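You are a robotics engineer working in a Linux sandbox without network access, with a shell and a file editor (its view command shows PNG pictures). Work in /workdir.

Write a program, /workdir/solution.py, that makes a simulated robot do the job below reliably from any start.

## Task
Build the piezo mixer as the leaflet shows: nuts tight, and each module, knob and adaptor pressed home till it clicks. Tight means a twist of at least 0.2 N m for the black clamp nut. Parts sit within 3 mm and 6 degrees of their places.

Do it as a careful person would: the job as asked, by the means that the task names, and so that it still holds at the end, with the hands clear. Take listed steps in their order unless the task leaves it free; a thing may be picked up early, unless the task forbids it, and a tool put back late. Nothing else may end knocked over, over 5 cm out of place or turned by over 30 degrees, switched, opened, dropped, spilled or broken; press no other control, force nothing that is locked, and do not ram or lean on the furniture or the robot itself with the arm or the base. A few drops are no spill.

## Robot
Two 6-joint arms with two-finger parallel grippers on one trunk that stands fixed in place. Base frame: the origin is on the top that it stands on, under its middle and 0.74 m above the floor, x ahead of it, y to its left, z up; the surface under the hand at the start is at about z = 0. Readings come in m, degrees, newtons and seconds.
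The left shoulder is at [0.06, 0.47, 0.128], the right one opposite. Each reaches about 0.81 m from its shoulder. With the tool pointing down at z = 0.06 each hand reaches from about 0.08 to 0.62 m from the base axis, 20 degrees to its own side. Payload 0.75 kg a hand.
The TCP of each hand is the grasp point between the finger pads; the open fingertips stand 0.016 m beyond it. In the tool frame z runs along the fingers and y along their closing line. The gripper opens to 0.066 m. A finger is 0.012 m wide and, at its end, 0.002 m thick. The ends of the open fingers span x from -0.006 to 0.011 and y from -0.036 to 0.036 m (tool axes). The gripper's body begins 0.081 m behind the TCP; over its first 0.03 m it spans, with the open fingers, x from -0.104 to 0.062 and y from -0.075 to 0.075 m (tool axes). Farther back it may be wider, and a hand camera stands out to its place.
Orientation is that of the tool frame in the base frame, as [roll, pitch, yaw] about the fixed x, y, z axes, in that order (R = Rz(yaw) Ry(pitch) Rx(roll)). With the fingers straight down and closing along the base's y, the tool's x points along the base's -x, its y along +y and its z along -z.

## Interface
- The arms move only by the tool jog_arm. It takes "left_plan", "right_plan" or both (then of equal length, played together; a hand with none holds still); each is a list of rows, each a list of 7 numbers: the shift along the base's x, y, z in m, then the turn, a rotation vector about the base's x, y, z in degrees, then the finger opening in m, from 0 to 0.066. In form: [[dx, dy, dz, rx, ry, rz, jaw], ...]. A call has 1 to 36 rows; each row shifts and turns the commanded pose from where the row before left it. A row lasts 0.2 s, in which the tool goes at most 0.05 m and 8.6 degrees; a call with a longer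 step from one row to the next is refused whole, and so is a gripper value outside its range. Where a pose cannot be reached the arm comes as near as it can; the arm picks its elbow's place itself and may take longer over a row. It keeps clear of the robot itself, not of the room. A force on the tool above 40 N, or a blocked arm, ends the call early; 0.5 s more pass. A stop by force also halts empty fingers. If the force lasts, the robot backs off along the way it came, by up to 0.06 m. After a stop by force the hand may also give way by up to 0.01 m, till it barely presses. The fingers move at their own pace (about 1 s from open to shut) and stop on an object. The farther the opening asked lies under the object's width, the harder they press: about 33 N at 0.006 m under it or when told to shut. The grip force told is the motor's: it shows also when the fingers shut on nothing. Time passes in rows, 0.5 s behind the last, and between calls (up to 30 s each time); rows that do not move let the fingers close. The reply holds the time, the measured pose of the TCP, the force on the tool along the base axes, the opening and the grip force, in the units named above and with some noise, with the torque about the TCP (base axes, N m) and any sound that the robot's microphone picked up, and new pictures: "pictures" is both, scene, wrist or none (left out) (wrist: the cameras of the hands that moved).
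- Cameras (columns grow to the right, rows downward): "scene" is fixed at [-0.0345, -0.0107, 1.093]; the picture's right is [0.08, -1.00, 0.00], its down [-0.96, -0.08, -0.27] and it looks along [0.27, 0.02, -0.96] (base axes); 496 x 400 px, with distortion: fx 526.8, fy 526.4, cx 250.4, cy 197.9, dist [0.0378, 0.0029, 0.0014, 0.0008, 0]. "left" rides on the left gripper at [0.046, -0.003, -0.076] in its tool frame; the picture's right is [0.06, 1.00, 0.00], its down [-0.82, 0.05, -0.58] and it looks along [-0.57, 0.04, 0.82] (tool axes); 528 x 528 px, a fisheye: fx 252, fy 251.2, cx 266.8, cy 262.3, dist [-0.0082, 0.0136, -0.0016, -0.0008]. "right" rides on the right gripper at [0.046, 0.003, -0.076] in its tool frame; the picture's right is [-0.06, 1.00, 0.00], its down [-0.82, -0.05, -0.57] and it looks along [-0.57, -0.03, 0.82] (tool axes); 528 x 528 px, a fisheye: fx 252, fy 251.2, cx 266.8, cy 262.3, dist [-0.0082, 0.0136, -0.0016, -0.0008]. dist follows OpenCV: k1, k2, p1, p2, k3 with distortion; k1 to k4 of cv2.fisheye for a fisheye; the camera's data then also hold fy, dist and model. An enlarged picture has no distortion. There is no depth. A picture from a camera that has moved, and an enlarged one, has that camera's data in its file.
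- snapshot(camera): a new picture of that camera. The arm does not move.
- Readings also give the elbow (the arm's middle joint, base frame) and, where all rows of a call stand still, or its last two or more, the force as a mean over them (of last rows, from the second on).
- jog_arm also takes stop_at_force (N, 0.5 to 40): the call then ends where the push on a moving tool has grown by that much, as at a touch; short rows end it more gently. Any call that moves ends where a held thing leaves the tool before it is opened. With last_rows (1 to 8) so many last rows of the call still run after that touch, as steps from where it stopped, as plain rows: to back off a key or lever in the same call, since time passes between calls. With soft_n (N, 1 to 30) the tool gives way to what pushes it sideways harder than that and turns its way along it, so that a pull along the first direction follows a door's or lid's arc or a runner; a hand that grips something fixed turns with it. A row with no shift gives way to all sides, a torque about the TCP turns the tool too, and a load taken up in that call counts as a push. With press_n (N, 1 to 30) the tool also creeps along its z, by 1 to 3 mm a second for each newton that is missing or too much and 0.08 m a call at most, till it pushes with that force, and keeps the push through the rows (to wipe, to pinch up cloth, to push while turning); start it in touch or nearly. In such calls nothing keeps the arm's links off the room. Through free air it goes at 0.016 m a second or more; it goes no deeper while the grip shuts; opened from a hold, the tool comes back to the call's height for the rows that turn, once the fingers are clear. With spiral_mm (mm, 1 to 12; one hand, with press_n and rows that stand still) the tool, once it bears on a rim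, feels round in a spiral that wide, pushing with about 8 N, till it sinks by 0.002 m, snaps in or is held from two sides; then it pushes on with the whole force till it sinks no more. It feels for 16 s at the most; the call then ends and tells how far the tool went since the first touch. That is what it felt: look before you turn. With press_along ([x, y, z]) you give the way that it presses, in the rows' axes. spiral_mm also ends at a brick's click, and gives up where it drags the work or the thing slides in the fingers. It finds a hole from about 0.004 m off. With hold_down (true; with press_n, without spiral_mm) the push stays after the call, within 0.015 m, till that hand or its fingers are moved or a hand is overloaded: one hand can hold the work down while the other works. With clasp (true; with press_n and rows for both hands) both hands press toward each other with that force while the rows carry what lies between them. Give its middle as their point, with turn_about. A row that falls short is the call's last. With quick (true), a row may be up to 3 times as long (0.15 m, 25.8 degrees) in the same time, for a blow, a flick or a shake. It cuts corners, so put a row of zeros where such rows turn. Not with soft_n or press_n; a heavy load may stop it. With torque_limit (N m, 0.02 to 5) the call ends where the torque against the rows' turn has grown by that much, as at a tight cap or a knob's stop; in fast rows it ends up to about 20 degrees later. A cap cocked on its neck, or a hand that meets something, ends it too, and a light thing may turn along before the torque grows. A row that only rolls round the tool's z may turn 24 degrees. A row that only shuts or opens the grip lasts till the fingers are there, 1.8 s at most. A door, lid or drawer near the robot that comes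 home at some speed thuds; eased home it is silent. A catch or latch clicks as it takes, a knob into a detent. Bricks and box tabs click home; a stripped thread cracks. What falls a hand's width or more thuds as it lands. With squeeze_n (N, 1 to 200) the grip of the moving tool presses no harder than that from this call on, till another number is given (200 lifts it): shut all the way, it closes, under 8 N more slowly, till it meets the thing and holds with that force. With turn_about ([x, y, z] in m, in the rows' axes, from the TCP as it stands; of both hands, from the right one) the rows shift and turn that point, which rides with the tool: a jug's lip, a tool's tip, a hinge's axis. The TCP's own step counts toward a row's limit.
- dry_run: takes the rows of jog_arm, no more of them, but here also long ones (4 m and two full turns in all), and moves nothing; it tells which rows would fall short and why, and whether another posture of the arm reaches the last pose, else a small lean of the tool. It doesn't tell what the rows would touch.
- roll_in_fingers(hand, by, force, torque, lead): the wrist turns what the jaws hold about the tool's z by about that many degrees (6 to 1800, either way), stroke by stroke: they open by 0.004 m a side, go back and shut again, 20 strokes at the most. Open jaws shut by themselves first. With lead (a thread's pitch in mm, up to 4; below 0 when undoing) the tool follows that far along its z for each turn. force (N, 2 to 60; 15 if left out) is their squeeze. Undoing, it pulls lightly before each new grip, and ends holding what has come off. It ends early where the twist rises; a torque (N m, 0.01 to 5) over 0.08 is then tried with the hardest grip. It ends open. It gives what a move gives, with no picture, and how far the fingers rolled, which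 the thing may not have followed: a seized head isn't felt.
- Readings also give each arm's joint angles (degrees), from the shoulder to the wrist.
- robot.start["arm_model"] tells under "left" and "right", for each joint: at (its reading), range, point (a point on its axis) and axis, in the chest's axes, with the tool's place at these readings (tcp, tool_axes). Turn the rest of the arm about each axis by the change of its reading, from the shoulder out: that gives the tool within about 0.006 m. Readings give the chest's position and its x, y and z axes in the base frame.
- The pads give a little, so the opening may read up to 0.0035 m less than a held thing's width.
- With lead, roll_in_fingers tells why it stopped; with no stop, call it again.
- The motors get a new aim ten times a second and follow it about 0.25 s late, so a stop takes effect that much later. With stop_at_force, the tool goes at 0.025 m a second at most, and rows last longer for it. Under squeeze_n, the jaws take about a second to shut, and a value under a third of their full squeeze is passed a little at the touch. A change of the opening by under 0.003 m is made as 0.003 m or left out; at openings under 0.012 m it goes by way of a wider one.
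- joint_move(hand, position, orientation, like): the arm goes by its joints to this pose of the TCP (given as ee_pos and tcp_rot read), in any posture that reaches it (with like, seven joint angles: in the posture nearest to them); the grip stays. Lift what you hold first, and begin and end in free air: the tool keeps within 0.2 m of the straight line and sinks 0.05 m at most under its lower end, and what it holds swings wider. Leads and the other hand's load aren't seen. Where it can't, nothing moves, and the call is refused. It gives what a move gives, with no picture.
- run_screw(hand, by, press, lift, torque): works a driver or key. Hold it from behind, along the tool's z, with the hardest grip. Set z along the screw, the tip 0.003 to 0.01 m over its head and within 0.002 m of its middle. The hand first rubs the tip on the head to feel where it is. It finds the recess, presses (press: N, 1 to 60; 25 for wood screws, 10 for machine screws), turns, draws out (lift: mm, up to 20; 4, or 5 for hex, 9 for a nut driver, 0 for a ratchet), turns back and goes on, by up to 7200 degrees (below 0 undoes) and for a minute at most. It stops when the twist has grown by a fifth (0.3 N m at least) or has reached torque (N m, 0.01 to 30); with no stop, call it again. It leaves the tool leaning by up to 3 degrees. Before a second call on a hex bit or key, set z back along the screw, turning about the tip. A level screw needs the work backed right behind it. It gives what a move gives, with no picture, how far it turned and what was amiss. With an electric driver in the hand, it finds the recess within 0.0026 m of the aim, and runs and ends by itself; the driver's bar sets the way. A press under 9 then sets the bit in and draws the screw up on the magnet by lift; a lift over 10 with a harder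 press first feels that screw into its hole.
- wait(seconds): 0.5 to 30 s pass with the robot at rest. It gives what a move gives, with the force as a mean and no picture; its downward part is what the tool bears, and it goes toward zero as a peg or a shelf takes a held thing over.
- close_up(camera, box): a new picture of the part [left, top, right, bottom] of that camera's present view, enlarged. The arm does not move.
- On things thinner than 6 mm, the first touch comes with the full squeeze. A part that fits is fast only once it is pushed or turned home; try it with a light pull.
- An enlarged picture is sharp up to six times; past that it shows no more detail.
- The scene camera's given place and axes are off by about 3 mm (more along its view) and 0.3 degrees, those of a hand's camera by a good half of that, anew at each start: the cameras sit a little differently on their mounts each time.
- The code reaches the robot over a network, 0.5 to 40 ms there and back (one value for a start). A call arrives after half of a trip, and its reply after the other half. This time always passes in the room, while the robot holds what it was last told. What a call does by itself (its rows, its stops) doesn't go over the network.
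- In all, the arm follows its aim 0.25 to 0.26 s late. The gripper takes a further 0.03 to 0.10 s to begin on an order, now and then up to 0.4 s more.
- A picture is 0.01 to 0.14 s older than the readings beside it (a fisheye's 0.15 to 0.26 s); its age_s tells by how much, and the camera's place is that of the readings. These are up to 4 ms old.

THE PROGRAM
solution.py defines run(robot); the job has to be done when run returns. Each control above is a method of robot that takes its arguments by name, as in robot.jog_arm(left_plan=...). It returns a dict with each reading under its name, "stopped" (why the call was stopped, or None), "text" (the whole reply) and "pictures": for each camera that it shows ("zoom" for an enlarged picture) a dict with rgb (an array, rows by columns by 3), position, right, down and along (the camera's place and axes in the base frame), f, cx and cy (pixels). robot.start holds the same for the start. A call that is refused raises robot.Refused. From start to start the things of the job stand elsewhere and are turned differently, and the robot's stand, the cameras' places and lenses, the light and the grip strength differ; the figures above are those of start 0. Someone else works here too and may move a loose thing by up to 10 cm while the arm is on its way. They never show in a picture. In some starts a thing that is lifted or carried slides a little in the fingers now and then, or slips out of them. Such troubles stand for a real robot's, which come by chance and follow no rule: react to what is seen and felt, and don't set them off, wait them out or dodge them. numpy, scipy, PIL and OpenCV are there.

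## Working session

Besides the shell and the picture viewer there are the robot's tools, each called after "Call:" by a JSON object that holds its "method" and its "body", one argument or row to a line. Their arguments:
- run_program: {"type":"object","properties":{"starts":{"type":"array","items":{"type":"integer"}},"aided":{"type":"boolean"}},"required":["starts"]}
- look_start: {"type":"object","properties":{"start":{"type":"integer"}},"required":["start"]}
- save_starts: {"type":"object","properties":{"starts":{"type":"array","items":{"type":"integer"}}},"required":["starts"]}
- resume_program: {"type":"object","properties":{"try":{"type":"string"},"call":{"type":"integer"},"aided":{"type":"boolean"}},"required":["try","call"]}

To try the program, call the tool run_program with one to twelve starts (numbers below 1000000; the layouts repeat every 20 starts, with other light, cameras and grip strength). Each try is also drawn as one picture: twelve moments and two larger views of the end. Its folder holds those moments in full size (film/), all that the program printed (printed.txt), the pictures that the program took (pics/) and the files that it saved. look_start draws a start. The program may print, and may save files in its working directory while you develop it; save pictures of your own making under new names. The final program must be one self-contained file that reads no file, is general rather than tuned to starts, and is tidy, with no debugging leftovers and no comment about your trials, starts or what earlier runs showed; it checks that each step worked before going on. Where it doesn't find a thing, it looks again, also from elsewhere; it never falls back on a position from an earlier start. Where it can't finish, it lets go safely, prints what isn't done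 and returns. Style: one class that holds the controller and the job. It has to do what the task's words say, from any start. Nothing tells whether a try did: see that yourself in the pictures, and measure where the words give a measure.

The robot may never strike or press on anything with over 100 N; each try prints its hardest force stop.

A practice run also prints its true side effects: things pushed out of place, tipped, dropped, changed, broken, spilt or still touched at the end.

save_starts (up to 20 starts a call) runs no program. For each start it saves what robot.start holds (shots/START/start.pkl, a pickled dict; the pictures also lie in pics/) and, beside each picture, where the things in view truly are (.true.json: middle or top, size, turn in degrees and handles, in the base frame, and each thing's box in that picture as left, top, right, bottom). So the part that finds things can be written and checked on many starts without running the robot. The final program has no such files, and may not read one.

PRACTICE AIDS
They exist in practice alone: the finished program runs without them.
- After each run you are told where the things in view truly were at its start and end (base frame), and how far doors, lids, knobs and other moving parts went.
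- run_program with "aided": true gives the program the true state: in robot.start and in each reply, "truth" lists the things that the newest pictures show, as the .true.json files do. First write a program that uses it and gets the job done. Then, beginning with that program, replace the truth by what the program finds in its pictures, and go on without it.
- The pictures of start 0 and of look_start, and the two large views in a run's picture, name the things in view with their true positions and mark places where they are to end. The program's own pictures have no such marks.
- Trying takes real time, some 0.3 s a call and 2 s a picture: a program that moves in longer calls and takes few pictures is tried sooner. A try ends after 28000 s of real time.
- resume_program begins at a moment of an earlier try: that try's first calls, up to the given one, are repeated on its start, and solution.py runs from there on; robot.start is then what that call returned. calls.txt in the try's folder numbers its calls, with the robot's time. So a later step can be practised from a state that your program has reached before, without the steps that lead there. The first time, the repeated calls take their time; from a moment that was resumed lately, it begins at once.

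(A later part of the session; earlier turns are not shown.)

Call:
{"method": "run_program", "body": {
  "starts": [372,373,374,375,376,377,378,379,382,383,387,394],
  "aided": true
}}

```text
start 372: the program ran to its end; ended at 2320 s after 1006 calls; force stops 0; side effects: none; picture: runs/047_start372/film.png
truly, at the start (base frame, m): locking bar middle [0.448, -0.04, 0.021], turned -90.0 degrees; red module middle [0.416, 0.34, 0.016], turned -149.0 degrees; yellow module middle [0.37, -0.205, 0.032], turned -94.0 degrees; green module middle [0.37, 0.195, 0.032], turned -88.0 degrees; blue module middle [0.396, -0.403, 0.016], turned -92.0 degrees; white module middle [0.37, 0.13, 0.032], turned -86.0 degrees; red gain knob middle [0.25, 0.119, 0.018], turned -176.0 degrees; yellow gain knob middle [0.175, 0.247, 0.018], turned -125.0 degrees; green gain knob middle [0.24, -0.291, 0.018], turned -120.0 degrees; blue gain knob middle [0.314, 0.364, 0.009], turned -179.0 degrees; white master knob middle [0.332, -0.322, 0.018], turned 4.0 degrees; gold jack adaptor middle [0.199, 0.026, 0.041], turned -88.0 degrees; gold jack adaptor middle [0.199, -0.018, 0.041], turned -89.0 degrees; gold jack adaptor middle [0.199, -0.062, 0.041], turned -91.0 degrees; gold jack adaptor middle [0.199, -0.106, 0.041], turned -91.0 degrees; black clamp nut middle [0.405, -0.303, 0.016], turned 25.0 degrees
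truly, at the end (base frame, m): locking bar middle [0.379, -0.038, 0.055], turned -89.0 degrees; red module middle [0.342, 0.033, 0.042], turned -89.0 degrees; yellow module middle [0.343, -0.004, 0.042], turned -89.0 degrees; green module middle [0.343, -0.039, 0.042], turned -89.0 degrees; blue module middle [0.344, -0.075, 0.042], turned -89.0 degrees; white module middle [0.344, -0.111, 0.042], turned -89.0 degrees; red gain knob middle [0.317, 0.032, 0.059], turned -163.0 degrees; yellow gain knob middle [0.317, -0.004, 0.059], turned -137.0 degrees; green gain knob middle [0.318, -0.04, 0.059], turned -92.0 degrees; blue gain knob middle [0.318, -0.076, 0.06], turned -62.0 degrees; white master knob middle [0.319, -0.112, 0.059], turned -37.0 degrees; gold jack adaptor middle [0.268, 0.031, 0.052], turned -82.0 degrees; gold jack adaptor middle [0.268, -0.004, 0.052], turned -91.0 degrees; gold jack adaptor middle [0.269, -0.04, 0.052], turned -120.0 degrees; gold jack adaptor middle [0.269, -0.076, 0.052], turned -101.0 degrees; black clamp nut middle [0.38, -0.145, 0.068], turned 110.0 degrees
Trying again: the module slipped out of the left hand.
end calls 1006 t 2320 cpu 197 rss 215 left {}

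start 373: the program ran to its end; ended at 2513 s after 1096 calls; force stops 0; side effects: none; picture: runs/047_start373/film.png
truly, at the start (base frame, m): locking bar middle [0.448, -0.04, 0.021], turned -90.0 degrees; red module middle [0.374, 0.305, 0.023], turned 65.0 degrees; yellow module middle [0.414, -0.244, 0.025], turned -153.0 degrees; green module middle [0.465, 0.226, 0.025], turned 76.0 degrees; blue module middle [0.489, -0.363, 0.021], turned -29.0 degrees; white module middle [0.37, 0.13, 0.032], turned -86.0 degrees; red gain knob middle [0.181, 0.259, 0.018], turned -62.0 degrees; yellow gain knob middle [0.302, 0.235, 0.018], turned -125.0 degrees; green gain knob middle [0.298, -0.4, 0.009], turned -175.0 degrees; blue gain knob middle [0.295, 0.128, 0.018], turned -97.0 degrees; white master knob middle [0.211, -0.331, 0.018], turned 50.0 degrees; gold jack adaptor middle [0.199, 0.026, 0.041], turned -88.0 degrees; gold jack adaptor middle [0.199, -0.018, 0.041], turned -89.0 degrees; gold jack adaptor middle [0.199, -0.062, 0.041], turned -91.0 degrees; gold jack adaptor middle [0.199, -0.106, 0.041], turned -91.0 degrees; black clamp nut middle [0.368, -0.33, 0.016], turned -178.0 degrees
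truly, at the end (base frame, m): locking bar middle [0.376, -0.045, 0.055], turned -93.0 degrees; red module middle [0.343, 0.028, 0.042], turned -92.0 degrees; yellow module middle [0.342, -0.008, 0.042], turned -93.0 degrees; green module middle [0.34, -0.044, 0.042], turned -93.0 degrees; blue module middle [0.338, -0.08, 0.042], turned -93.0 degrees; white module middle [0.336, -0.116, 0.042], turned -93.0 degrees; red gain knob middle [0.318, 0.029, 0.059], turned -42.0 degrees; yellow gain knob middle [0.316, -0.007, 0.059], turned -156.0 degrees; green gain knob middle [0.314, -0.043, 0.059], turned -47.0 degrees; blue gain knob middle [0.313, -0.079, 0.059], turned -88.0 degrees; white master knob middle [0.311, -0.115, 0.059], turned 15.0 degrees; gold jack adaptor middle [0.269, 0.032, 0.052], turned -78.0 degrees; gold jack adaptor middle [0.265, -0.04, 0.052], turned -68.0 degrees; gold jack adaptor middle [0.267, -0.004, 0.052], turned -95.0 degrees; gold jack adaptor middle [0.264, -0.076, 0.052], turned -92.0 degrees; black clamp nut middle [0.37, -0.152, 0.068], turned -133.0 degrees

end calls 1096 t 2512 cpu 222 rss 220 left {}

start 374: the program ran to its end; ended at 2164 s after 957 calls; force stops 0; side effects: none; picture: runs/047_start374/film.png
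truly, at the start (base frame, m): locking bar middle [0.448, 0.01, 0.021], turned -90.0 degrees; red module middle [0.372, 0.384, 0.021], turned 152.0 degrees; yellow module middle [0.37, -0.155, 0.032], turned -94.0 degrees; green module middle [0.37, 0.245, 0.032], turned -88.0 degrees; blue module middle [0.371, -0.22, 0.032], turned -90.0 degrees; white module middle [0.37, 0.18, 0.032], turned -86.0 degrees; red gain knob middle [0.133, 0.225, 0.009], turned 91.0 degrees; yellow gain knob middle [0.203, 0.307, 0.018], turned -100.0 degrees; green gain knob middle [0.288, -0.195, 0.018], turned -70.0 degrees; blue gain knob middle [0.241, 0.224, 0.018], turned -49.0 degrees; white master knob middle [0.202, -0.28, 0.018], turned -129.0 degrees; gold jack adaptor middle [0.199, 0.076, 0.041], turned -88.0 degrees; gold jack adaptor middle [0.199, 0.032, 0.041], turned -89.0 degrees; gold jack adaptor middle [0.199, -0.012, 0.041], turned -91.0 degrees; gold jack adaptor middle [0.199, -0.056, 0.041], turned -91.0 degrees; black clamp nut middle [0.414, -0.308, 0.016], turned 87.0 degrees
truly, at the end (base frame, m): locking bar middle [0.381, 0.01, 0.055], turned -90.0 degrees; red module middle [0.345, 0.082, 0.042], turned -91.0 degrees; yellow module middle [0.345, 0.046, 0.042], turned -91.0 degrees; green module middle [0.344, 0.01, 0.042], turned -90.0 degrees; blue module middle [0.344, -0.026, 0.042], turned -90.0 degrees; white module middle [0.344, -0.062, 0.042], turned -90.0 degrees; red gain knob middle [0.319, 0.082, 0.059], turned -94.0 degrees; yellow gain knob middle [0.319, 0.046, 0.059], turned -54.0 degrees; green gain knob middle [0.319, 0.01, 0.059], turned -74.0 degrees; blue gain knob middle [0.319, -0.026, 0.059], turned -69.0 degrees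; white master knob middle [0.318, -0.062, 0.059], turned -129.0 degrees; gold jack adaptor middle [0.27, 0.082, 0.052], turned -68.0 degrees; gold jack adaptor middle [0.27, 0.046, 0.052], turned -74.0 degrees; gold jack adaptor middle [0.27, -0.026, 0.052], turned -90.0 degrees; gold jack adaptor middle [0.27, 0.01, 0.052], turned -87.0 degrees; black clamp nut middle [0.379, -0.096, 0.068], turned 122.0 degrees

end calls 957 t 2164 cpu 195 rss 220 left {}

start 375: the program ran to its end; ended at 2715 s after 1165 calls; force stops 1, the hardest at 40 N; side effects: none; picture: runs/047_start375/film.png
truly, at the start (base frame, m): locking bar middle [0.398, 0.01, 0.021], turned -90.0 degrees; red module middle [0.366, 0.387, 0.016], turned 95.0 degrees; yellow module middle [0.321, -0.155, 0.032], turned -94.0 degrees; green module middle [0.371, 0.167, 0.025], turned -90.0 degrees; blue module middle [0.415, -0.364, 0.016], turned -63.0 degrees; white module middle [0.397, 0.294, 0.025], turned 175.0 degrees; red gain knob middle [0.265, 0.333, 0.018], turned -139.0 degrees; yellow gain knob middle [0.129, 0.26, 0.018], turned -145.0 degrees; green gain knob middle [0.123, -0.224, 0.018], turned 35.0 degrees; blue gain knob middle [0.122, 0.298, 0.018], turned 72.0 degrees; white master knob middle [0.202, -0.343, 0.009], turned -179.0 degrees; gold jack adaptor middle [0.149, 0.076, 0.041], turned -88.0 degrees; gold jack adaptor middle [0.149, 0.032, 0.041], turned -89.0 degrees; gold jack adaptor middle [0.149, -0.012, 0.041], turned -91.0 degrees; gold jack adaptor middle [0.149, -0.056, 0.041], turned -91.0 degrees; black clamp nut middle [0.317, -0.314, 0.016], turned -69.0 degrees
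truly, at the end (base frame, m): locking bar middle [0.331, 0.01, 0.055], turned -90.0 degrees; red module middle [0.295, 0.082, 0.042], turned -90.0 degrees; yellow module middle [0.295, 0.046, 0.042], turned -90.0 degrees; green module middle [0.295, 0.01, 0.042], turned -90.0 degrees; blue module middle [0.295, -0.026, 0.042], turned -90.0 degrees; white module middle [0.295, -0.062, 0.042], turned -90.0 degrees; red gain knob middle [0.269, 0.082, 0.059], turned -80.0 degrees; yellow gain knob middle [0.269, 0.046, 0.059], turned -133.0 degrees; green gain knob middle [0.269, 0.01, 0.059], turned 12.0 degrees; blue gain knob middle [0.27, -0.026, 0.059], turned 134.0 degrees; white master knob middle [0.27, -0.061, 0.059], turned -148.0 degrees; gold jack adaptor middle [0.22, 0.082, 0.052], turned -89.0 degrees; gold jack adaptor middle [0.22, 0.046, 0.052], turned -90.0 degrees; gold jack adaptor middle [0.22, 0.01, 0.052], turned -101.0 degrees; gold jack adaptor middle [0.221, -0.026, 0.052], turned -83.0 degrees; black clamp nut middle [0.331, -0.095, 0.068], turned -92.0 degrees
Trying again: the right hand has no free way.
Trying again: the right hand has no free way.
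Trying again: the right hand stopped: stopped in row 3 (right hand): the force on the tool passed its limit at 40 N (the readings are from after the s
Trying again: the fingers did not close well on the knob.
Trying again: the right hand stopped: out of reach.
end calls 1165 t 2715 cpu 296 rss 213 left {}

start 376: the program ran to its end; ended at 2670 s after 1147 calls; force stops 0; side effects: none; picture: runs/047_start376/film.png
truly, at the start (base frame, m): locking bar middle [0.448, 0.01, 0.021], turned -90.0 degrees; red module middle [0.416, 0.253, 0.025], turned -70.0 degrees; yellow module middle [0.46, -0.293, 0.025], turned 21.0 degrees; green module middle [0.359, 0.179, 0.025], turned 72.0 degrees; blue module middle [0.438, -0.192, 0.025], turned -37.0 degrees; white module middle [0.4, 0.383, 0.016], turned -95.0 degrees; red gain knob middle [0.18, 0.244, 0.018], turned 100.0 degrees; yellow gain knob middle [0.273, 0.426, 0.009], turned 84.0 degrees; green gain knob middle [0.156, -0.189, 0.018], turned 50.0 degrees; blue gain knob middle [0.306, 0.387, 0.009], turned -115.0 degrees; white master knob middle [0.203, -0.222, 0.018], turned 76.0 degrees; gold jack adaptor middle [0.199, 0.076, 0.041], turned -88.0 degrees; gold jack adaptor middle [0.199, 0.032, 0.041], turned -89.0 degrees; gold jack adaptor middle [0.199, -0.012, 0.041], turned -91.0 degrees; gold jack adaptor middle [0.199, -0.056, 0.041], turned -91.0 degrees; black clamp nut middle [0.399, -0.384, 0.007], turned -113.0 degrees
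truly, at the end (base frame, m): locking bar middle [0.376, 0.004, 0.055], turned -93.0 degrees; red module middle [0.343, 0.078, 0.042], turned -93.0 degrees; yellow module middle [0.341, 0.042, 0.042], turned -93.0 degrees; green module middle [0.34, 0.006, 0.042], turned -93.0 degrees; blue module middle [0.338, -0.03, 0.042], turned -92.0 degrees; white module middle [0.337, -0.066, 0.042], turned -92.0 degrees; red gain knob middle [0.318, 0.079, 0.059], turned 125.0 degrees; yellow gain knob middle [0.316, 0.043, 0.059], turned 85.0 degrees; green gain knob middle [0.314, 0.007, 0.059], turned -15.0 degrees; blue gain knob middle [0.313, -0.029, 0.059], turned -108.0 degrees; white master knob middle [0.311, -0.065, 0.059], turned 72.0 degrees; gold jack adaptor middle [0.269, 0.081, 0.052], turned -82.0 degrees; gold jack adaptor middle [0.267, 0.045, 0.052], turned -92.0 degrees; gold jack adaptor middle [0.265, 0.009, 0.052], turned -104.0 degrees; gold jack adaptor middle [0.264, -0.027, 0.052], turned -100.0 degrees; black clamp nut middle [0.37, -0.102, 0.068], turned -55.0 degrees
Trying again: the module slipped out of the right hand.
Trying again: the module slipped out of the right hand.
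end calls 1147 t 2670 cpu 230 rss 220 left {}

start 377: the program ran to its end; ended at 2397 s after 1052 calls; force stops 0; side effects: none; picture: runs/047_start377/film.png
truly, at the start (base frame, m): locking bar middle [0.448, -0.04, 0.021], turned -90.0 degrees; red module middle [0.37, 0.26, 0.032], turned -86.0 degrees; yellow module middle [0.363, -0.243, 0.025], turned -1.0 degrees; green module middle [0.401, 0.346, 0.016], turned -127.0 degrees; blue module middle [0.473, -0.312, 0.025], turned -133.0 degrees; white module middle [0.356, 0.15, 0.025], turned -110.0 degrees; red gain knob middle [0.272, 0.337, 0.009], turned 104.0 degrees; yellow gain knob middle [0.261, 0.29, 0.018], turned -29.0 degrees; green gain knob middle [0.316, -0.329, 0.018], turned -173.0 degrees; blue gain knob middle [0.259, 0.23, 0.018], turned 23.0 degrees; white master knob middle [0.271, -0.35, 0.018], turned 127.0 degrees; gold jack adaptor middle [0.199, 0.026, 0.041], turned -88.0 degrees; gold jack adaptor middle [0.199, -0.018, 0.041], turned -89.0 degrees; gold jack adaptor middle [0.199, -0.062, 0.041], turned -91.0 degrees; gold jack adaptor middle [0.199, -0.106, 0.041], turned -91.0 degrees; black clamp nut middle [0.382, -0.371, 0.016], turned -124.0 degrees
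truly, at the end (base frame, m): locking bar middle [0.379, -0.042, 0.055], turned -91.0 degrees; red module middle [0.345, 0.031, 0.042], turned -91.0 degrees; yellow module middle [0.344, -0.005, 0.042], turned -91.0 degrees; green module middle [0.343, -0.041, 0.042], turned -91.0 degrees; blue module middle [0.343, -0.077, 0.042], turned -91.0 degrees; white module middle [0.342, -0.113, 0.042], turned -91.0 degrees; red gain knob middle [0.319, 0.031, 0.059], turned 102.0 degrees; yellow gain knob middle [0.318, -0.005, 0.059], turned -41.0 degrees; green gain knob middle [0.318, -0.041, 0.059], turned -172.0 degrees; blue gain knob middle [0.317, -0.077, 0.059], turned 41.0 degrees; white master knob middle [0.316, -0.113, 0.059], turned 104.0 degrees; gold jack adaptor middle [0.27, 0.032, 0.052], turned -82.0 degrees; gold jack adaptor middle [0.269, -0.004, 0.052], turned -73.0 degrees; gold jack adaptor middle [0.268, -0.076, 0.052], turned -100.0 degrees; gold jack adaptor middle [0.269, -0.04, 0.052], turned -104.0 degrees; black clamp nut middle [0.377, -0.148, 0.068], turned -135.0 degrees

end calls 1052 t 2397 cpu 202 rss 225 left {}

start 378: the program ran to its end; ended at 2612 s after 1124 calls; force stops 0; side effects: none; picture: runs/047_start378/film.png
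truly, at the start (base frame, m): locking bar middle [0.448, -0.04, 0.021], turned -90.0 degrees; red module middle [0.438, 0.327, 0.018], turned 108.0 degrees; yellow module middle [0.383, -0.392, 0.023], turned -130.0 degrees; green module middle [0.362, 0.241, 0.025], turned 83.0 degrees; blue module middle [0.371, -0.27, 0.032], turned -90.0 degrees; white module middle [0.37, 0.13, 0.032], turned -86.0 degrees; red gain knob middle [0.142, 0.198, 0.009], turned -88.0 degrees; yellow gain knob middle [0.236, 0.234, 0.018], turned 152.0 degrees; green gain knob middle [0.255, -0.291, 0.018], turned 96.0 degrees; blue gain knob middle [0.193, 0.245, 0.018], turned -178.0 degrees; white master knob middle [0.277, -0.418, 0.009], turned -37.0 degrees; gold jack adaptor middle [0.199, 0.026, 0.041], turned -88.0 degrees; gold jack adaptor middle [0.199, -0.018, 0.041], turned -89.0 degrees; gold jack adaptor middle [0.199, -0.062, 0.041], turned -91.0 degrees; gold jack adaptor middle [0.199, -0.106, 0.041], turned -91.0 degrees; black clamp nut middle [0.471, -0.307, 0.016], turned -63.0 degrees
truly, at the end (base frame, m): locking bar middle [0.376, -0.04, 0.055], turned -90.0 degrees; red module middle [0.341, 0.033, 0.042], turned -90.0 degrees; yellow module middle [0.341, -0.003, 0.042], turned -89.0 degrees; green module middle [0.342, -0.039, 0.042], turned -90.0 degrees; blue module middle [0.342, -0.075, 0.042], turned -90.0 degrees; white module middle [0.342, -0.111, 0.042], turned -90.0 degrees; red gain knob middle [0.315, 0.032, 0.059], turned 7.0 degrees; yellow gain knob middle [0.316, -0.004, 0.059], turned -155.0 degrees; green gain knob middle [0.316, -0.04, 0.059], turned 66.0 degrees; blue gain knob middle [0.316, -0.076, 0.059], turned 5.0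 degrees; white master knob middle [0.317, -0.112, 0.059], turned -38.0 degrees; gold jack adaptor middle [0.267, 0.032, 0.052], turned -74.0 degrees; gold jack adaptor middle [0.267, -0.004, 0.052], turned -94.0 degrees; gold jack adaptor middle [0.267, -0.04, 0.052], turned -97.0 degrees; gold jack adaptor middle [0.267, -0.076, 0.052], turned -94.0 degrees; black clamp nut middle [0.378, -0.145, 0.068], turned -17.0 degrees

end calls 1124 t 2612 cpu 233 rss 215 left {}

start 379: the program ran to its end; ended at 2381 s after 1047 calls; force stops 0; side effects: none; picture: runs/047_start379/film.png
truly, at the start (base frame, m): locking bar middle [0.398, 0.01, 0.021], turned -90.0 degrees; red module middle [0.323, 0.328, 0.025], turned -89.0 degrees; yellow module middle [0.313, -0.214, 0.025], turned -12.0 degrees; green module middle [0.32, 0.245, 0.032], turned -88.0 degrees; blue module middle [0.366, -0.373, 0.016], turned 110.0 degrees; white module middle [0.32, 0.18, 0.032], turned -86.0 degrees; red gain knob middle [0.127, 0.271, 0.018], turned 171.0 degrees; yellow gain knob middle [0.253, 0.189, 0.018], turned -164.0 degrees; green gain knob middle [0.252, -0.276, 0.018], turned -112.0 degrees; blue gain knob middle [0.174, 0.318, 0.018], turned -73.0 degrees; white master knob middle [0.252, -0.138, 0.018], turned -85.0 degrees; gold jack adaptor middle [0.149, 0.076, 0.041], turned -88.0 degrees; gold jack adaptor middle [0.149, 0.032, 0.041], turned -89.0 degrees; gold jack adaptor middle [0.149, -0.012, 0.041], turned -91.0 degrees; gold jack adaptor middle [0.149, -0.056, 0.041], turned -91.0 degrees; black clamp nut middle [0.435, -0.315, 0.009], turned -42.0 degrees
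truly, at the end (base frame, m): locking bar middle [0.328, 0.011, 0.055], turned -90.0 degrees; red module middle [0.293, 0.082, 0.042], turned -90.0 degrees; yellow module middle [0.293, 0.046, 0.042], turned -90.0 degrees; green module middle [0.293, 0.01, 0.042], turned -90.0 degrees; blue module middle [0.293, -0.026, 0.042], turned -90.0 degrees; white module middle [0.293, -0.062, 0.042], turned -90.0 degrees; red gain knob middle [0.268, 0.082, 0.059], turned 73.0 degrees; yellow gain knob middle [0.268, 0.046, 0.059], turned -179.0 degrees; green gain knob middle [0.268, 0.01, 0.059], turned -133.0 degrees; blue gain knob middle [0.268, -0.026, 0.059], turned -54.0 degrees; white master knob middle [0.268, -0.062, 0.059], turned -128.0 degrees; gold jack adaptor middle [0.219, 0.081, 0.052], turned -75.0 degrees; gold jack adaptor middle [0.219, 0.046, 0.052], turned -80.0 degrees; gold jack adaptor middle [0.219, -0.026, 0.052], turned -92.0 degrees; gold jack adaptor middle [0.219, 0.01, 0.052], turned -89.0 degrees; black clamp nut middle [0.329, 0.116, 0.068], turned 50.0 degrees
Trying again: the module is not where it had been.
Trying again: the module slipped out of the left hand.
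Trying again: the module is not where it had been.
end calls 1047 t 2381 cpu 210 rss 219 left {}

start 382: the program ran to its end; ended at 2576 s after 1106 calls; force stops 0; side effects: none; picture: runs/047_start382/film.png
truly, at the start (base frame, m): locking bar middle [0.448, -0.04, 0.021], turned -90.0 degrees; red module middle [0.356, 0.331, 0.02], turned 72.0 degrees; yellow module middle [0.512, -0.373, 0.023], turned 9.0 degrees; green module middle [0.37, 0.195, 0.032], turned -88.0 degrees; blue module middle [0.42, -0.217, 0.025], turned 35.0 degrees; white module middle [0.463, 0.266, 0.025], turned 118.0 degrees; red gain knob middle [0.319, 0.119, 0.018], turned -34.0 degrees; yellow gain knob middle [0.192, 0.349, 0.009], turned -40.0 degrees; green gain knob middle [0.232, -0.366, 0.018], turned -14.0 degrees; blue gain knob middle [0.189, 0.204, 0.018], turned -179.0 degrees; white master knob middle [0.249, -0.326, 0.018], turned 80.0 degrees; gold jack adaptor middle [0.199, 0.026, 0.041], turned -88.0 degrees; gold jack adaptor middle [0.199, -0.018, 0.041], turned -89.0 degrees; gold jack adaptor middle [0.199, -0.062, 0.041], turned -91.0 degrees; gold jack adaptor middle [0.199, -0.106, 0.041], turned -91.0 degrees; black clamp nut middle [0.555, -0.305, 0.007], turned -86.0 degrees
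truly, at the end (base frame, m): locking bar middle [0.378, -0.038, 0.055], turned -89.0 degrees; red module middle [0.341, 0.033, 0.042], turned -89.0 degrees; yellow module middle [0.341, -0.003, 0.042], turned -89.0 degrees; green module middle [0.341, -0.039, 0.042], turned -89.0 degrees; blue module middle [0.342, -0.075, 0.042], turned -89.0 degrees; white module middle [0.342, -0.111, 0.042], turned -89.0 degrees; red gain knob middle [0.315, 0.033, 0.059], turned -12.0 degrees; yellow gain knob middle [0.316, -0.003, 0.059], turned -62.0 degrees; green gain knob middle [0.316, -0.039, 0.059], turned 16.0 degrees; blue gain knob middle [0.316, -0.075, 0.059], turned -25.0 degrees; white master knob middle [0.317, -0.111, 0.059], turned 55.0 degrees; gold jack adaptor middle [0.266, 0.032, 0.052], turned -72.0 degrees; gold jack adaptor middle [0.267, -0.004, 0.052], turned -102.0 degrees; gold jack adaptor middle [0.267, -0.076, 0.052], turned -111.0 degrees; gold jack adaptor middle [0.267, -0.04, 0.052], turned -103.0 degrees; black clamp nut middle [0.376, 0.067, 0.068], turned 32.0 degrees

end calls 1106 t 2576 cpu 221 rss 218 left {}

start 383: the program ran to its end; ended at 2728 s after 1161 calls; force stops 0; side effects: none; picture: runs/047_start383/film.png
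truly, at the start (base frame, m): locking bar middle [0.498, -0.04, 0.021], turned -90.0 degrees; red module middle [0.461, 0.283, 0.025], turned 43.0 degrees; yellow module middle [0.421, -0.205, 0.032], turned -94.0 degrees; green module middle [0.42, 0.195, 0.032], turned -88.0 degrees; blue module middle [0.491, -0.313, 0.025], turned -67.0 degrees; white module middle [0.42, 0.13, 0.032], turned -86.0 degrees; red gain knob middle [0.298, 0.141, 0.018], turned 58.0 degrees; yellow gain knob middle [0.161, 0.232, 0.009], turned -79.0 degrees; green gain knob middle [0.26, -0.438, 0.009], turned 114.0 degrees; blue gain knob middle [0.274, 0.259, 0.018], turned 125.0 degrees; white master knob middle [0.257, -0.308, 0.018], turned 118.0 degrees; gold jack adaptor middle [0.249, 0.026, 0.041], turned -88.0 degrees; gold jack adaptor middle [0.249, -0.018, 0.041], turned -89.0 degrees; gold jack adaptor middle [0.249, -0.062, 0.041], turned -91.0 degrees; gold jack adaptor middle [0.249, -0.106, 0.041], turned -91.0 degrees; black clamp nut middle [0.51, -0.217, 0.016], turned -16.0 degrees
truly, at the end (base frame, m): locking bar middle [0.431, -0.039, 0.055], turned -90.0 degrees; red module middle [0.394, 0.032, 0.042], turned -90.0 degrees; yellow module middle [0.394, -0.004, 0.042], turned -90.0 degrees; green module middle [0.394, -0.04, 0.042], turned -89.0 degrees; blue module middle [0.394, -0.076, 0.042], turned -90.0 degrees; white module middle [0.394, -0.112, 0.042], turned -90.0 degrees; red gain knob middle [0.369, 0.032, 0.059], turned 89.0 degrees; yellow gain knob middle [0.369, -0.004, 0.059], turned 132.0 degrees; green gain knob middle [0.369, -0.04, 0.059], turned 151.0 degrees; blue gain knob middle [0.369, -0.076, 0.059], turned 152.0 degrees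; white master knob middle [0.369, -0.112, 0.059], turned 108.0 degrees; gold jack adaptor middle [0.32, 0.032, 0.052], turned -87.0 degrees; gold jack adaptor middle [0.32, -0.004, 0.052], turned -107.0 degrees; gold jack adaptor middle [0.32, -0.04, 0.052], turned -87.0 degrees; gold jack adaptor middle [0.32, -0.076, 0.052], turned -92.0 degrees; black clamp nut middle [0.43, 0.066, 0.068], turned -30.0 degrees

end calls 1161 t 2728 cpu 225 rss 214 left {}

start 387: the program ran to its end; ended at 2356 s after 1018 calls; force stops 0; side effects: none; picture: runs/047_start387/film.png
truly, at the start (base frame, m): locking bar middle [0.498, 0.01, 0.021], turned -90.0 degrees; red module middle [0.47, 0.401, 0.016], turned 98.0 degrees; yellow module middle [0.42, -0.155, 0.032], turned -94.0 degrees; green module middle [0.523, 0.271, 0.025], turned -103.0 degrees; blue module middle [0.421, -0.22, 0.032], turned -90.0 degrees; white module middle [0.42, 0.18, 0.032], turned -86.0 degrees; red gain knob middle [0.058, 0.112, 0.009], turned -84.0 degrees; yellow gain knob middle [0.256, 0.217, 0.018], turned 136.0 degrees; green gain knob middle [0.328, -0.145, 0.018], turned -71.0 degrees; blue gain knob middle [0.307, 0.385, 0.009], turned -22.0 degrees; white master knob middle [0.404, -0.411, 0.009], turned -154.0 degrees; gold jack adaptor middle [0.249, 0.076, 0.041], turned -88.0 degrees; gold jack adaptor middle [0.249, 0.032, 0.041], turned -89.0 degrees; gold jack adaptor middle [0.249, -0.012, 0.041], turned -91.0 degrees; gold jack adaptor middle [0.249, -0.056, 0.041], turned -91.0 degrees; black clamp nut middle [0.468, -0.339, 0.011], turned -82.0 degrees
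truly, at the end (base frame, m): locking bar middle [0.43, 0.011, 0.055], turned -89.0 degrees; red module middle [0.394, 0.083, 0.042], turned -89.0 degrees; yellow module middle [0.394, 0.047, 0.042], turned -89.0 degrees; green module middle [0.395, 0.011, 0.042], turned -89.0 degrees; blue module middle [0.395, -0.025, 0.042], turned -89.0 degrees; white module middle [0.396, -0.061, 0.042], turned -89.0 degrees; red gain knob middle [0.369, 0.083, 0.059], turned -42.0 degrees; yellow gain knob middle [0.369, 0.047, 0.059], turned 180.0 degrees; green gain knob middle [0.369, 0.011, 0.059], turned -97.0 degrees; blue gain knob middle [0.37, -0.025, 0.059], turned -16.0 degrees; white master knob middle [0.37, -0.061, 0.059], turned -87.0 degrees; gold jack adaptor middle [0.319, 0.082, 0.052], turned -92.0 degrees; gold jack adaptor middle [0.32, 0.046, 0.052], turned -67.0 degrees; gold jack adaptor middle [0.32, 0.01, 0.052], turned -71.0 degrees; gold jack adaptor middle [0.321, -0.026, 0.052], turned -86.0 degrees; black clamp nut middle [0.429, 0.117, 0.068], turned 88.0 degrees

end calls 1018 t 2356 cpu 199 rss 213 left {}

start 394: the program ran to its end; ended at 2084 s after 925 calls; force stops 0; side effects: none; picture: runs/047_start394/film.png
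truly, at the start (base frame, m): locking bar middle [0.448, 0.01, 0.021], turned -90.0 degrees; red module middle [0.372, 0.384, 0.021], turned 152.0 degrees; yellow module middle [0.37, -0.155, 0.032], turned -94.0 degrees; green module middle [0.37, 0.245, 0.032], turned -88.0 degrees; blue module middle [0.371, -0.22, 0.032], turned -90.0 degrees; white module middle [0.37, 0.18, 0.032], turned -86.0 degrees; red gain knob middle [0.133, 0.225, 0.009], turned 91.0 degrees; yellow gain knob middle [0.203, 0.307, 0.018], turned -100.0 degrees; green gain knob middle [0.288, -0.195, 0.018], turned -70.0 degrees; blue gain knob middle [0.241, 0.224, 0.018], turned -49.0 degrees; white master knob middle [0.202, -0.28, 0.018], turned -129.0 degrees; gold jack adaptor middle [0.199, 0.076, 0.041], turned -88.0 degrees; gold jack adaptor middle [0.199, 0.032, 0.041], turned -89.0 degrees; gold jack adaptor middle [0.199, -0.012, 0.041], turned -91.0 degrees; gold jack adaptor middle [0.199, -0.056, 0.041], turned -91.0 degrees; black clamp nut middle [0.414, -0.308, 0.016], turned 87.0 degrees
truly, at the end (base frame, m): locking bar middle [0.373, 0.004, 0.055], turned -93.0 degrees; red module middle [0.342, 0.078, 0.042], turned -93.0 degrees; yellow module middle [0.34, 0.042, 0.042], turned -94.0 degrees; green module middle [0.338, 0.006, 0.042], turned -93.0 degrees; blue module middle [0.336, -0.03, 0.042], turned -93.0 degrees; white module middle [0.334, -0.066, 0.042], turned -93.0 degrees; red gain knob middle [0.316, 0.079, 0.059], turned -107.0 degrees; yellow gain knob middle [0.314, 0.043, 0.059], turned -62.0 degrees; green gain knob middle [0.312, 0.007, 0.059], turned -56.0 degrees; blue gain knob middle [0.311, -0.029, 0.059], turned -17.0 degrees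; white master knob middle [0.309, -0.065, 0.059], turned -154.0 degrees; gold jack adaptor middle [0.267, 0.082, 0.052], turned -68.0 degrees; gold jack adaptor middle [0.265, 0.046, 0.052], turned -82.0 degrees; gold jack adaptor middle [0.264, 0.01, 0.052], turned -103.0 degrees; gold jack adaptor middle [0.262, -0.026, 0.052], turned -103.0 degrees; black clamp nut middle [0.368, -0.102, 0.068], turned 112.0 degrees
Trying again: the module is not where it had been.
end calls 925 t 2084 cpu 192 rss 220 left {}
```

```bash
cd /workdir; grep -v "^==" runs/047_start372/log.txt | awk '/move blue knob/{f=1} /move adaptor/{f=0} f' | grep -vE "\] (console|held|near|at|shut)" | cut -c1-190 | head -16; echo; grep -v "^==" runs/047_start375/log.txt | grep -B7 -A2 "^Trying" | cut -c1-200
```

```text
[833] move blue knob left w19 tilt 9->11 cost 17 blue
[846] move blue knob left w19 tilt 9->11 cost 18 blue
[858] over [ 0.03 -0.1  -0.07 -0.12 -0.04 -0.06] F [ 1.8 -1.6  2.2] gap 17.8
[859] in [ 0.73  0.35 -2.97 -0.02  0.06 -0.11] F [-3.1  9.1  2.5] gap 17.8
[860] spiral [ 0.81 -0.31 -0.06 -0.41  0.17  0.3 ] F [-10.5  12.6   9.1] gap 17.8
[861] jog_arm {} heard: snap
[863] eased [-4.2   5.04 -8.  ] F [-2.6  0.7  4.4] gap 17.8
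[863] home [ 0.39 -0.93 -0.83 -0.31  0.52 59.3 ] F [-2.6  0.7  4.4] gap 17.8 True
[867] seated blue knob 0.81/64 [320.2 -77.5  51.1] tilt 0 yaw 1 d [  0.49   0.56   1.26   0.23   0.35 -59.37] [-0.18  0.21 -0.04 -0.49  0.45  0.  ] [0.   0.   0.   0.82]

[383] down [224.52 186.72  25.74] F [ 0.3 -0.7  6. ] gap 23.2
[385] move white module right w23.6 tilt 33->45 cost 26 [  55.9 -168.4   26.4] tilt 0 yaw -30
[390] near white module 0.66/108 [226.5 188.1  25.4] tilt 77 yaw 179 d [-1.98  0.03 -1.38  1.17  0.59  0.46]
[393] at [ 0.02  1.3  -0.78 -0.19  0.16  0.14] F [-3.  -8.3  5.9] gap 37.2
[395] shut [-0.44  1.1  -0.4  -0.15 -0.04  0.06] F [1.8 6.3 2.4] gap 23.2
[397] held white module 0.75/90 [222.9 186.1  71.2] tilt 80 yaw 179 d [ 0.12  1.1   0.11 -3.22  0.45 -0.49] 0.73/70 0.75/90
[397] move white module right w23.6 tilt 32->48 cost 26 [  55.9 -168.9   26.4] tilt 0 yaw 30
Trying again: the right hand has no free way.
[397] move white module right w23.6 tilt 32->48 cost 26 [ 56.5 -98.4  26.4] tilt 0 yaw -30
Trying again: the right hand has no free way.
[397] move white module right w23.6 tilt 32->48 cost 26 [ 220.8 -170.    35.5] tilt 0 yaw 0
[401] held white module 0.69/64 [ 219.7 -169.1   87.3] tilt 1 yaw -0 d [ 0.2   1.4   0.93  1.43 -0.16 -0.01] 0.69/64 0.70/66
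--
[426] console 0.79 [ 0.13  0.11 -0.63  0.41 -0.18 -0.  ]
[428] held white module 0.58/63 [301.2 -62.9  78.9] tilt 7 yaw -1 d [-0.01 -0.35 -1.59 -6.91  0.37 -0.11] 0.58/49 0.58/63
[429] console 0.75 [-0.38  0.02  0.13  0.11 -0.04 -0.04]
[433] over [ 0.26 -0.33 -0.04  0.03  0.02 -0.08] F [0.1 1.4 1.3] gap 23.2
[434] in [-0.23 -1.35 -2.91  0.14 -0.08  0.02] F [ 1.9  0.1 15. ] gap 23.2
[435] deep [ -0.83  -1.56 -12.47   0.62  -0.99   0.04] F [-3.2 -5.5 24. ] gap 23.4
[442] jog_arm {} stops so far: 1, the hardest at 40 N | stopped in row 3 (right hand): the force on the tool passed its limit at 40 N (the readings are from after the stop); the commanded pose is now 
Trying again: the right hand stopped: stopped in row 3 (right hand): the force on the tool passed its limit at 40 N (the readings are from after the stop); the commanded pose is now the measured one.
[443] move white module right w23.6 tilt 2->4 cost 25 [ 285.8 -180.6   35.6] tilt 0 yaw 0
[445] held white module 0.66/54 [ 286.4 -178.1   83.6] tilt 22 yaw 1 d [-0.    3.8   0.57 22.57  0.29  0.51] 0.21/3 0.66/54
--
[925] home [  0.19   0.14  -0.6   -0.1   -0.09 -59.98] F [ 0.  -0.8  5.8] gap 18.1 True
[928] console 0.70 [-0.33  0.12  0.07  0.02 -0.05  0.03]
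[929] seated green knob 0.84/89 [277.5   9.9  50. ] tilt 1 yaw -0 d [-0.27 -0.36  0.75 -0.12  0.25 60.01] [ 0.07  0.08  0.09 -0.13  0.28  0.  ] [0.   0.   0.78 0.  ]
[929] move white knob right w19 tilt 42->50 cost 43 [ 351.2 -191.1    9.2] tilt 0 yaw 105
[934] near white knob 0.90/99 [ 208.9 -334.3   10.6] tilt 90 yaw 1 d [ 2.53  0.22  0.89  0.19 -0.64  0.  ]
[936] at [  0.61  -0.31 -10.35  -0.02   0.13   0.11] F [ 1.3 -0.7  3.2] gap 26.0
[939] shut [ 0.03 -1.13 -9.31  0.21 -0.02 -0.01] F [-0.1  0.6  1.1] gap 17.1
Trying again: the fingers did not close well on the knob.
[941] move white knob right w19 tilt 43->50 cost 54 [ 351.2 -191.1    9.2] tilt 0 yaw 105
[944] near white knob 0.83/76 [ 208.  -334.    10.6] tilt 90 yaw -0 d [-0.87  0.02 -0.34  0.06 -0.74  0.  ]
[947] at [ -0.77  -0.01 -11.51  -0.14  -0.14   0.08] F [ 0.6 -0.4  3. ] gap 27.2
[948] jog_arm {} right hand out of reach, approached as far as the arm can: row 1 (row 1: the arm would meet the robot's body; short by 0.003 m and 0.0 degrees) | stops so far: 1, the hardest at 40 N
Trying again: the right hand stopped: out of reach.
[950] move white knob right w19 tilt 0->90 cost 57 [ 351.2 -182.2   18.7] tilt 90 yaw 45
[954] near white knob 0.93/108 [ 206.  -333.9    9.9] tilt 90 yaw -0 d [-2.06 -0.7  -0.11 -0.27  0.06 -0.  ]
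```

```bash
cd /workdir && ls && cp -r src old/src_v2 2>/dev/null; wc -l src/*.py
```

```text
__pycache__
build.py
data.py
dbg.py
dev.py
final.py
harness.py
kin.py
m.py
old
pics
runs
shots
solution.py
src
start0
t_data.py
t_fix.py
t_mod.py
t_phys.py
t_push.py
t_run.py
t_slip.py
tmp
  138 src/arm.py
  325 src/ctl.py
  427 src/geo.py
  422 src/job.py
  175 src/parts.py
  314 src/see.py
 1801 total
```

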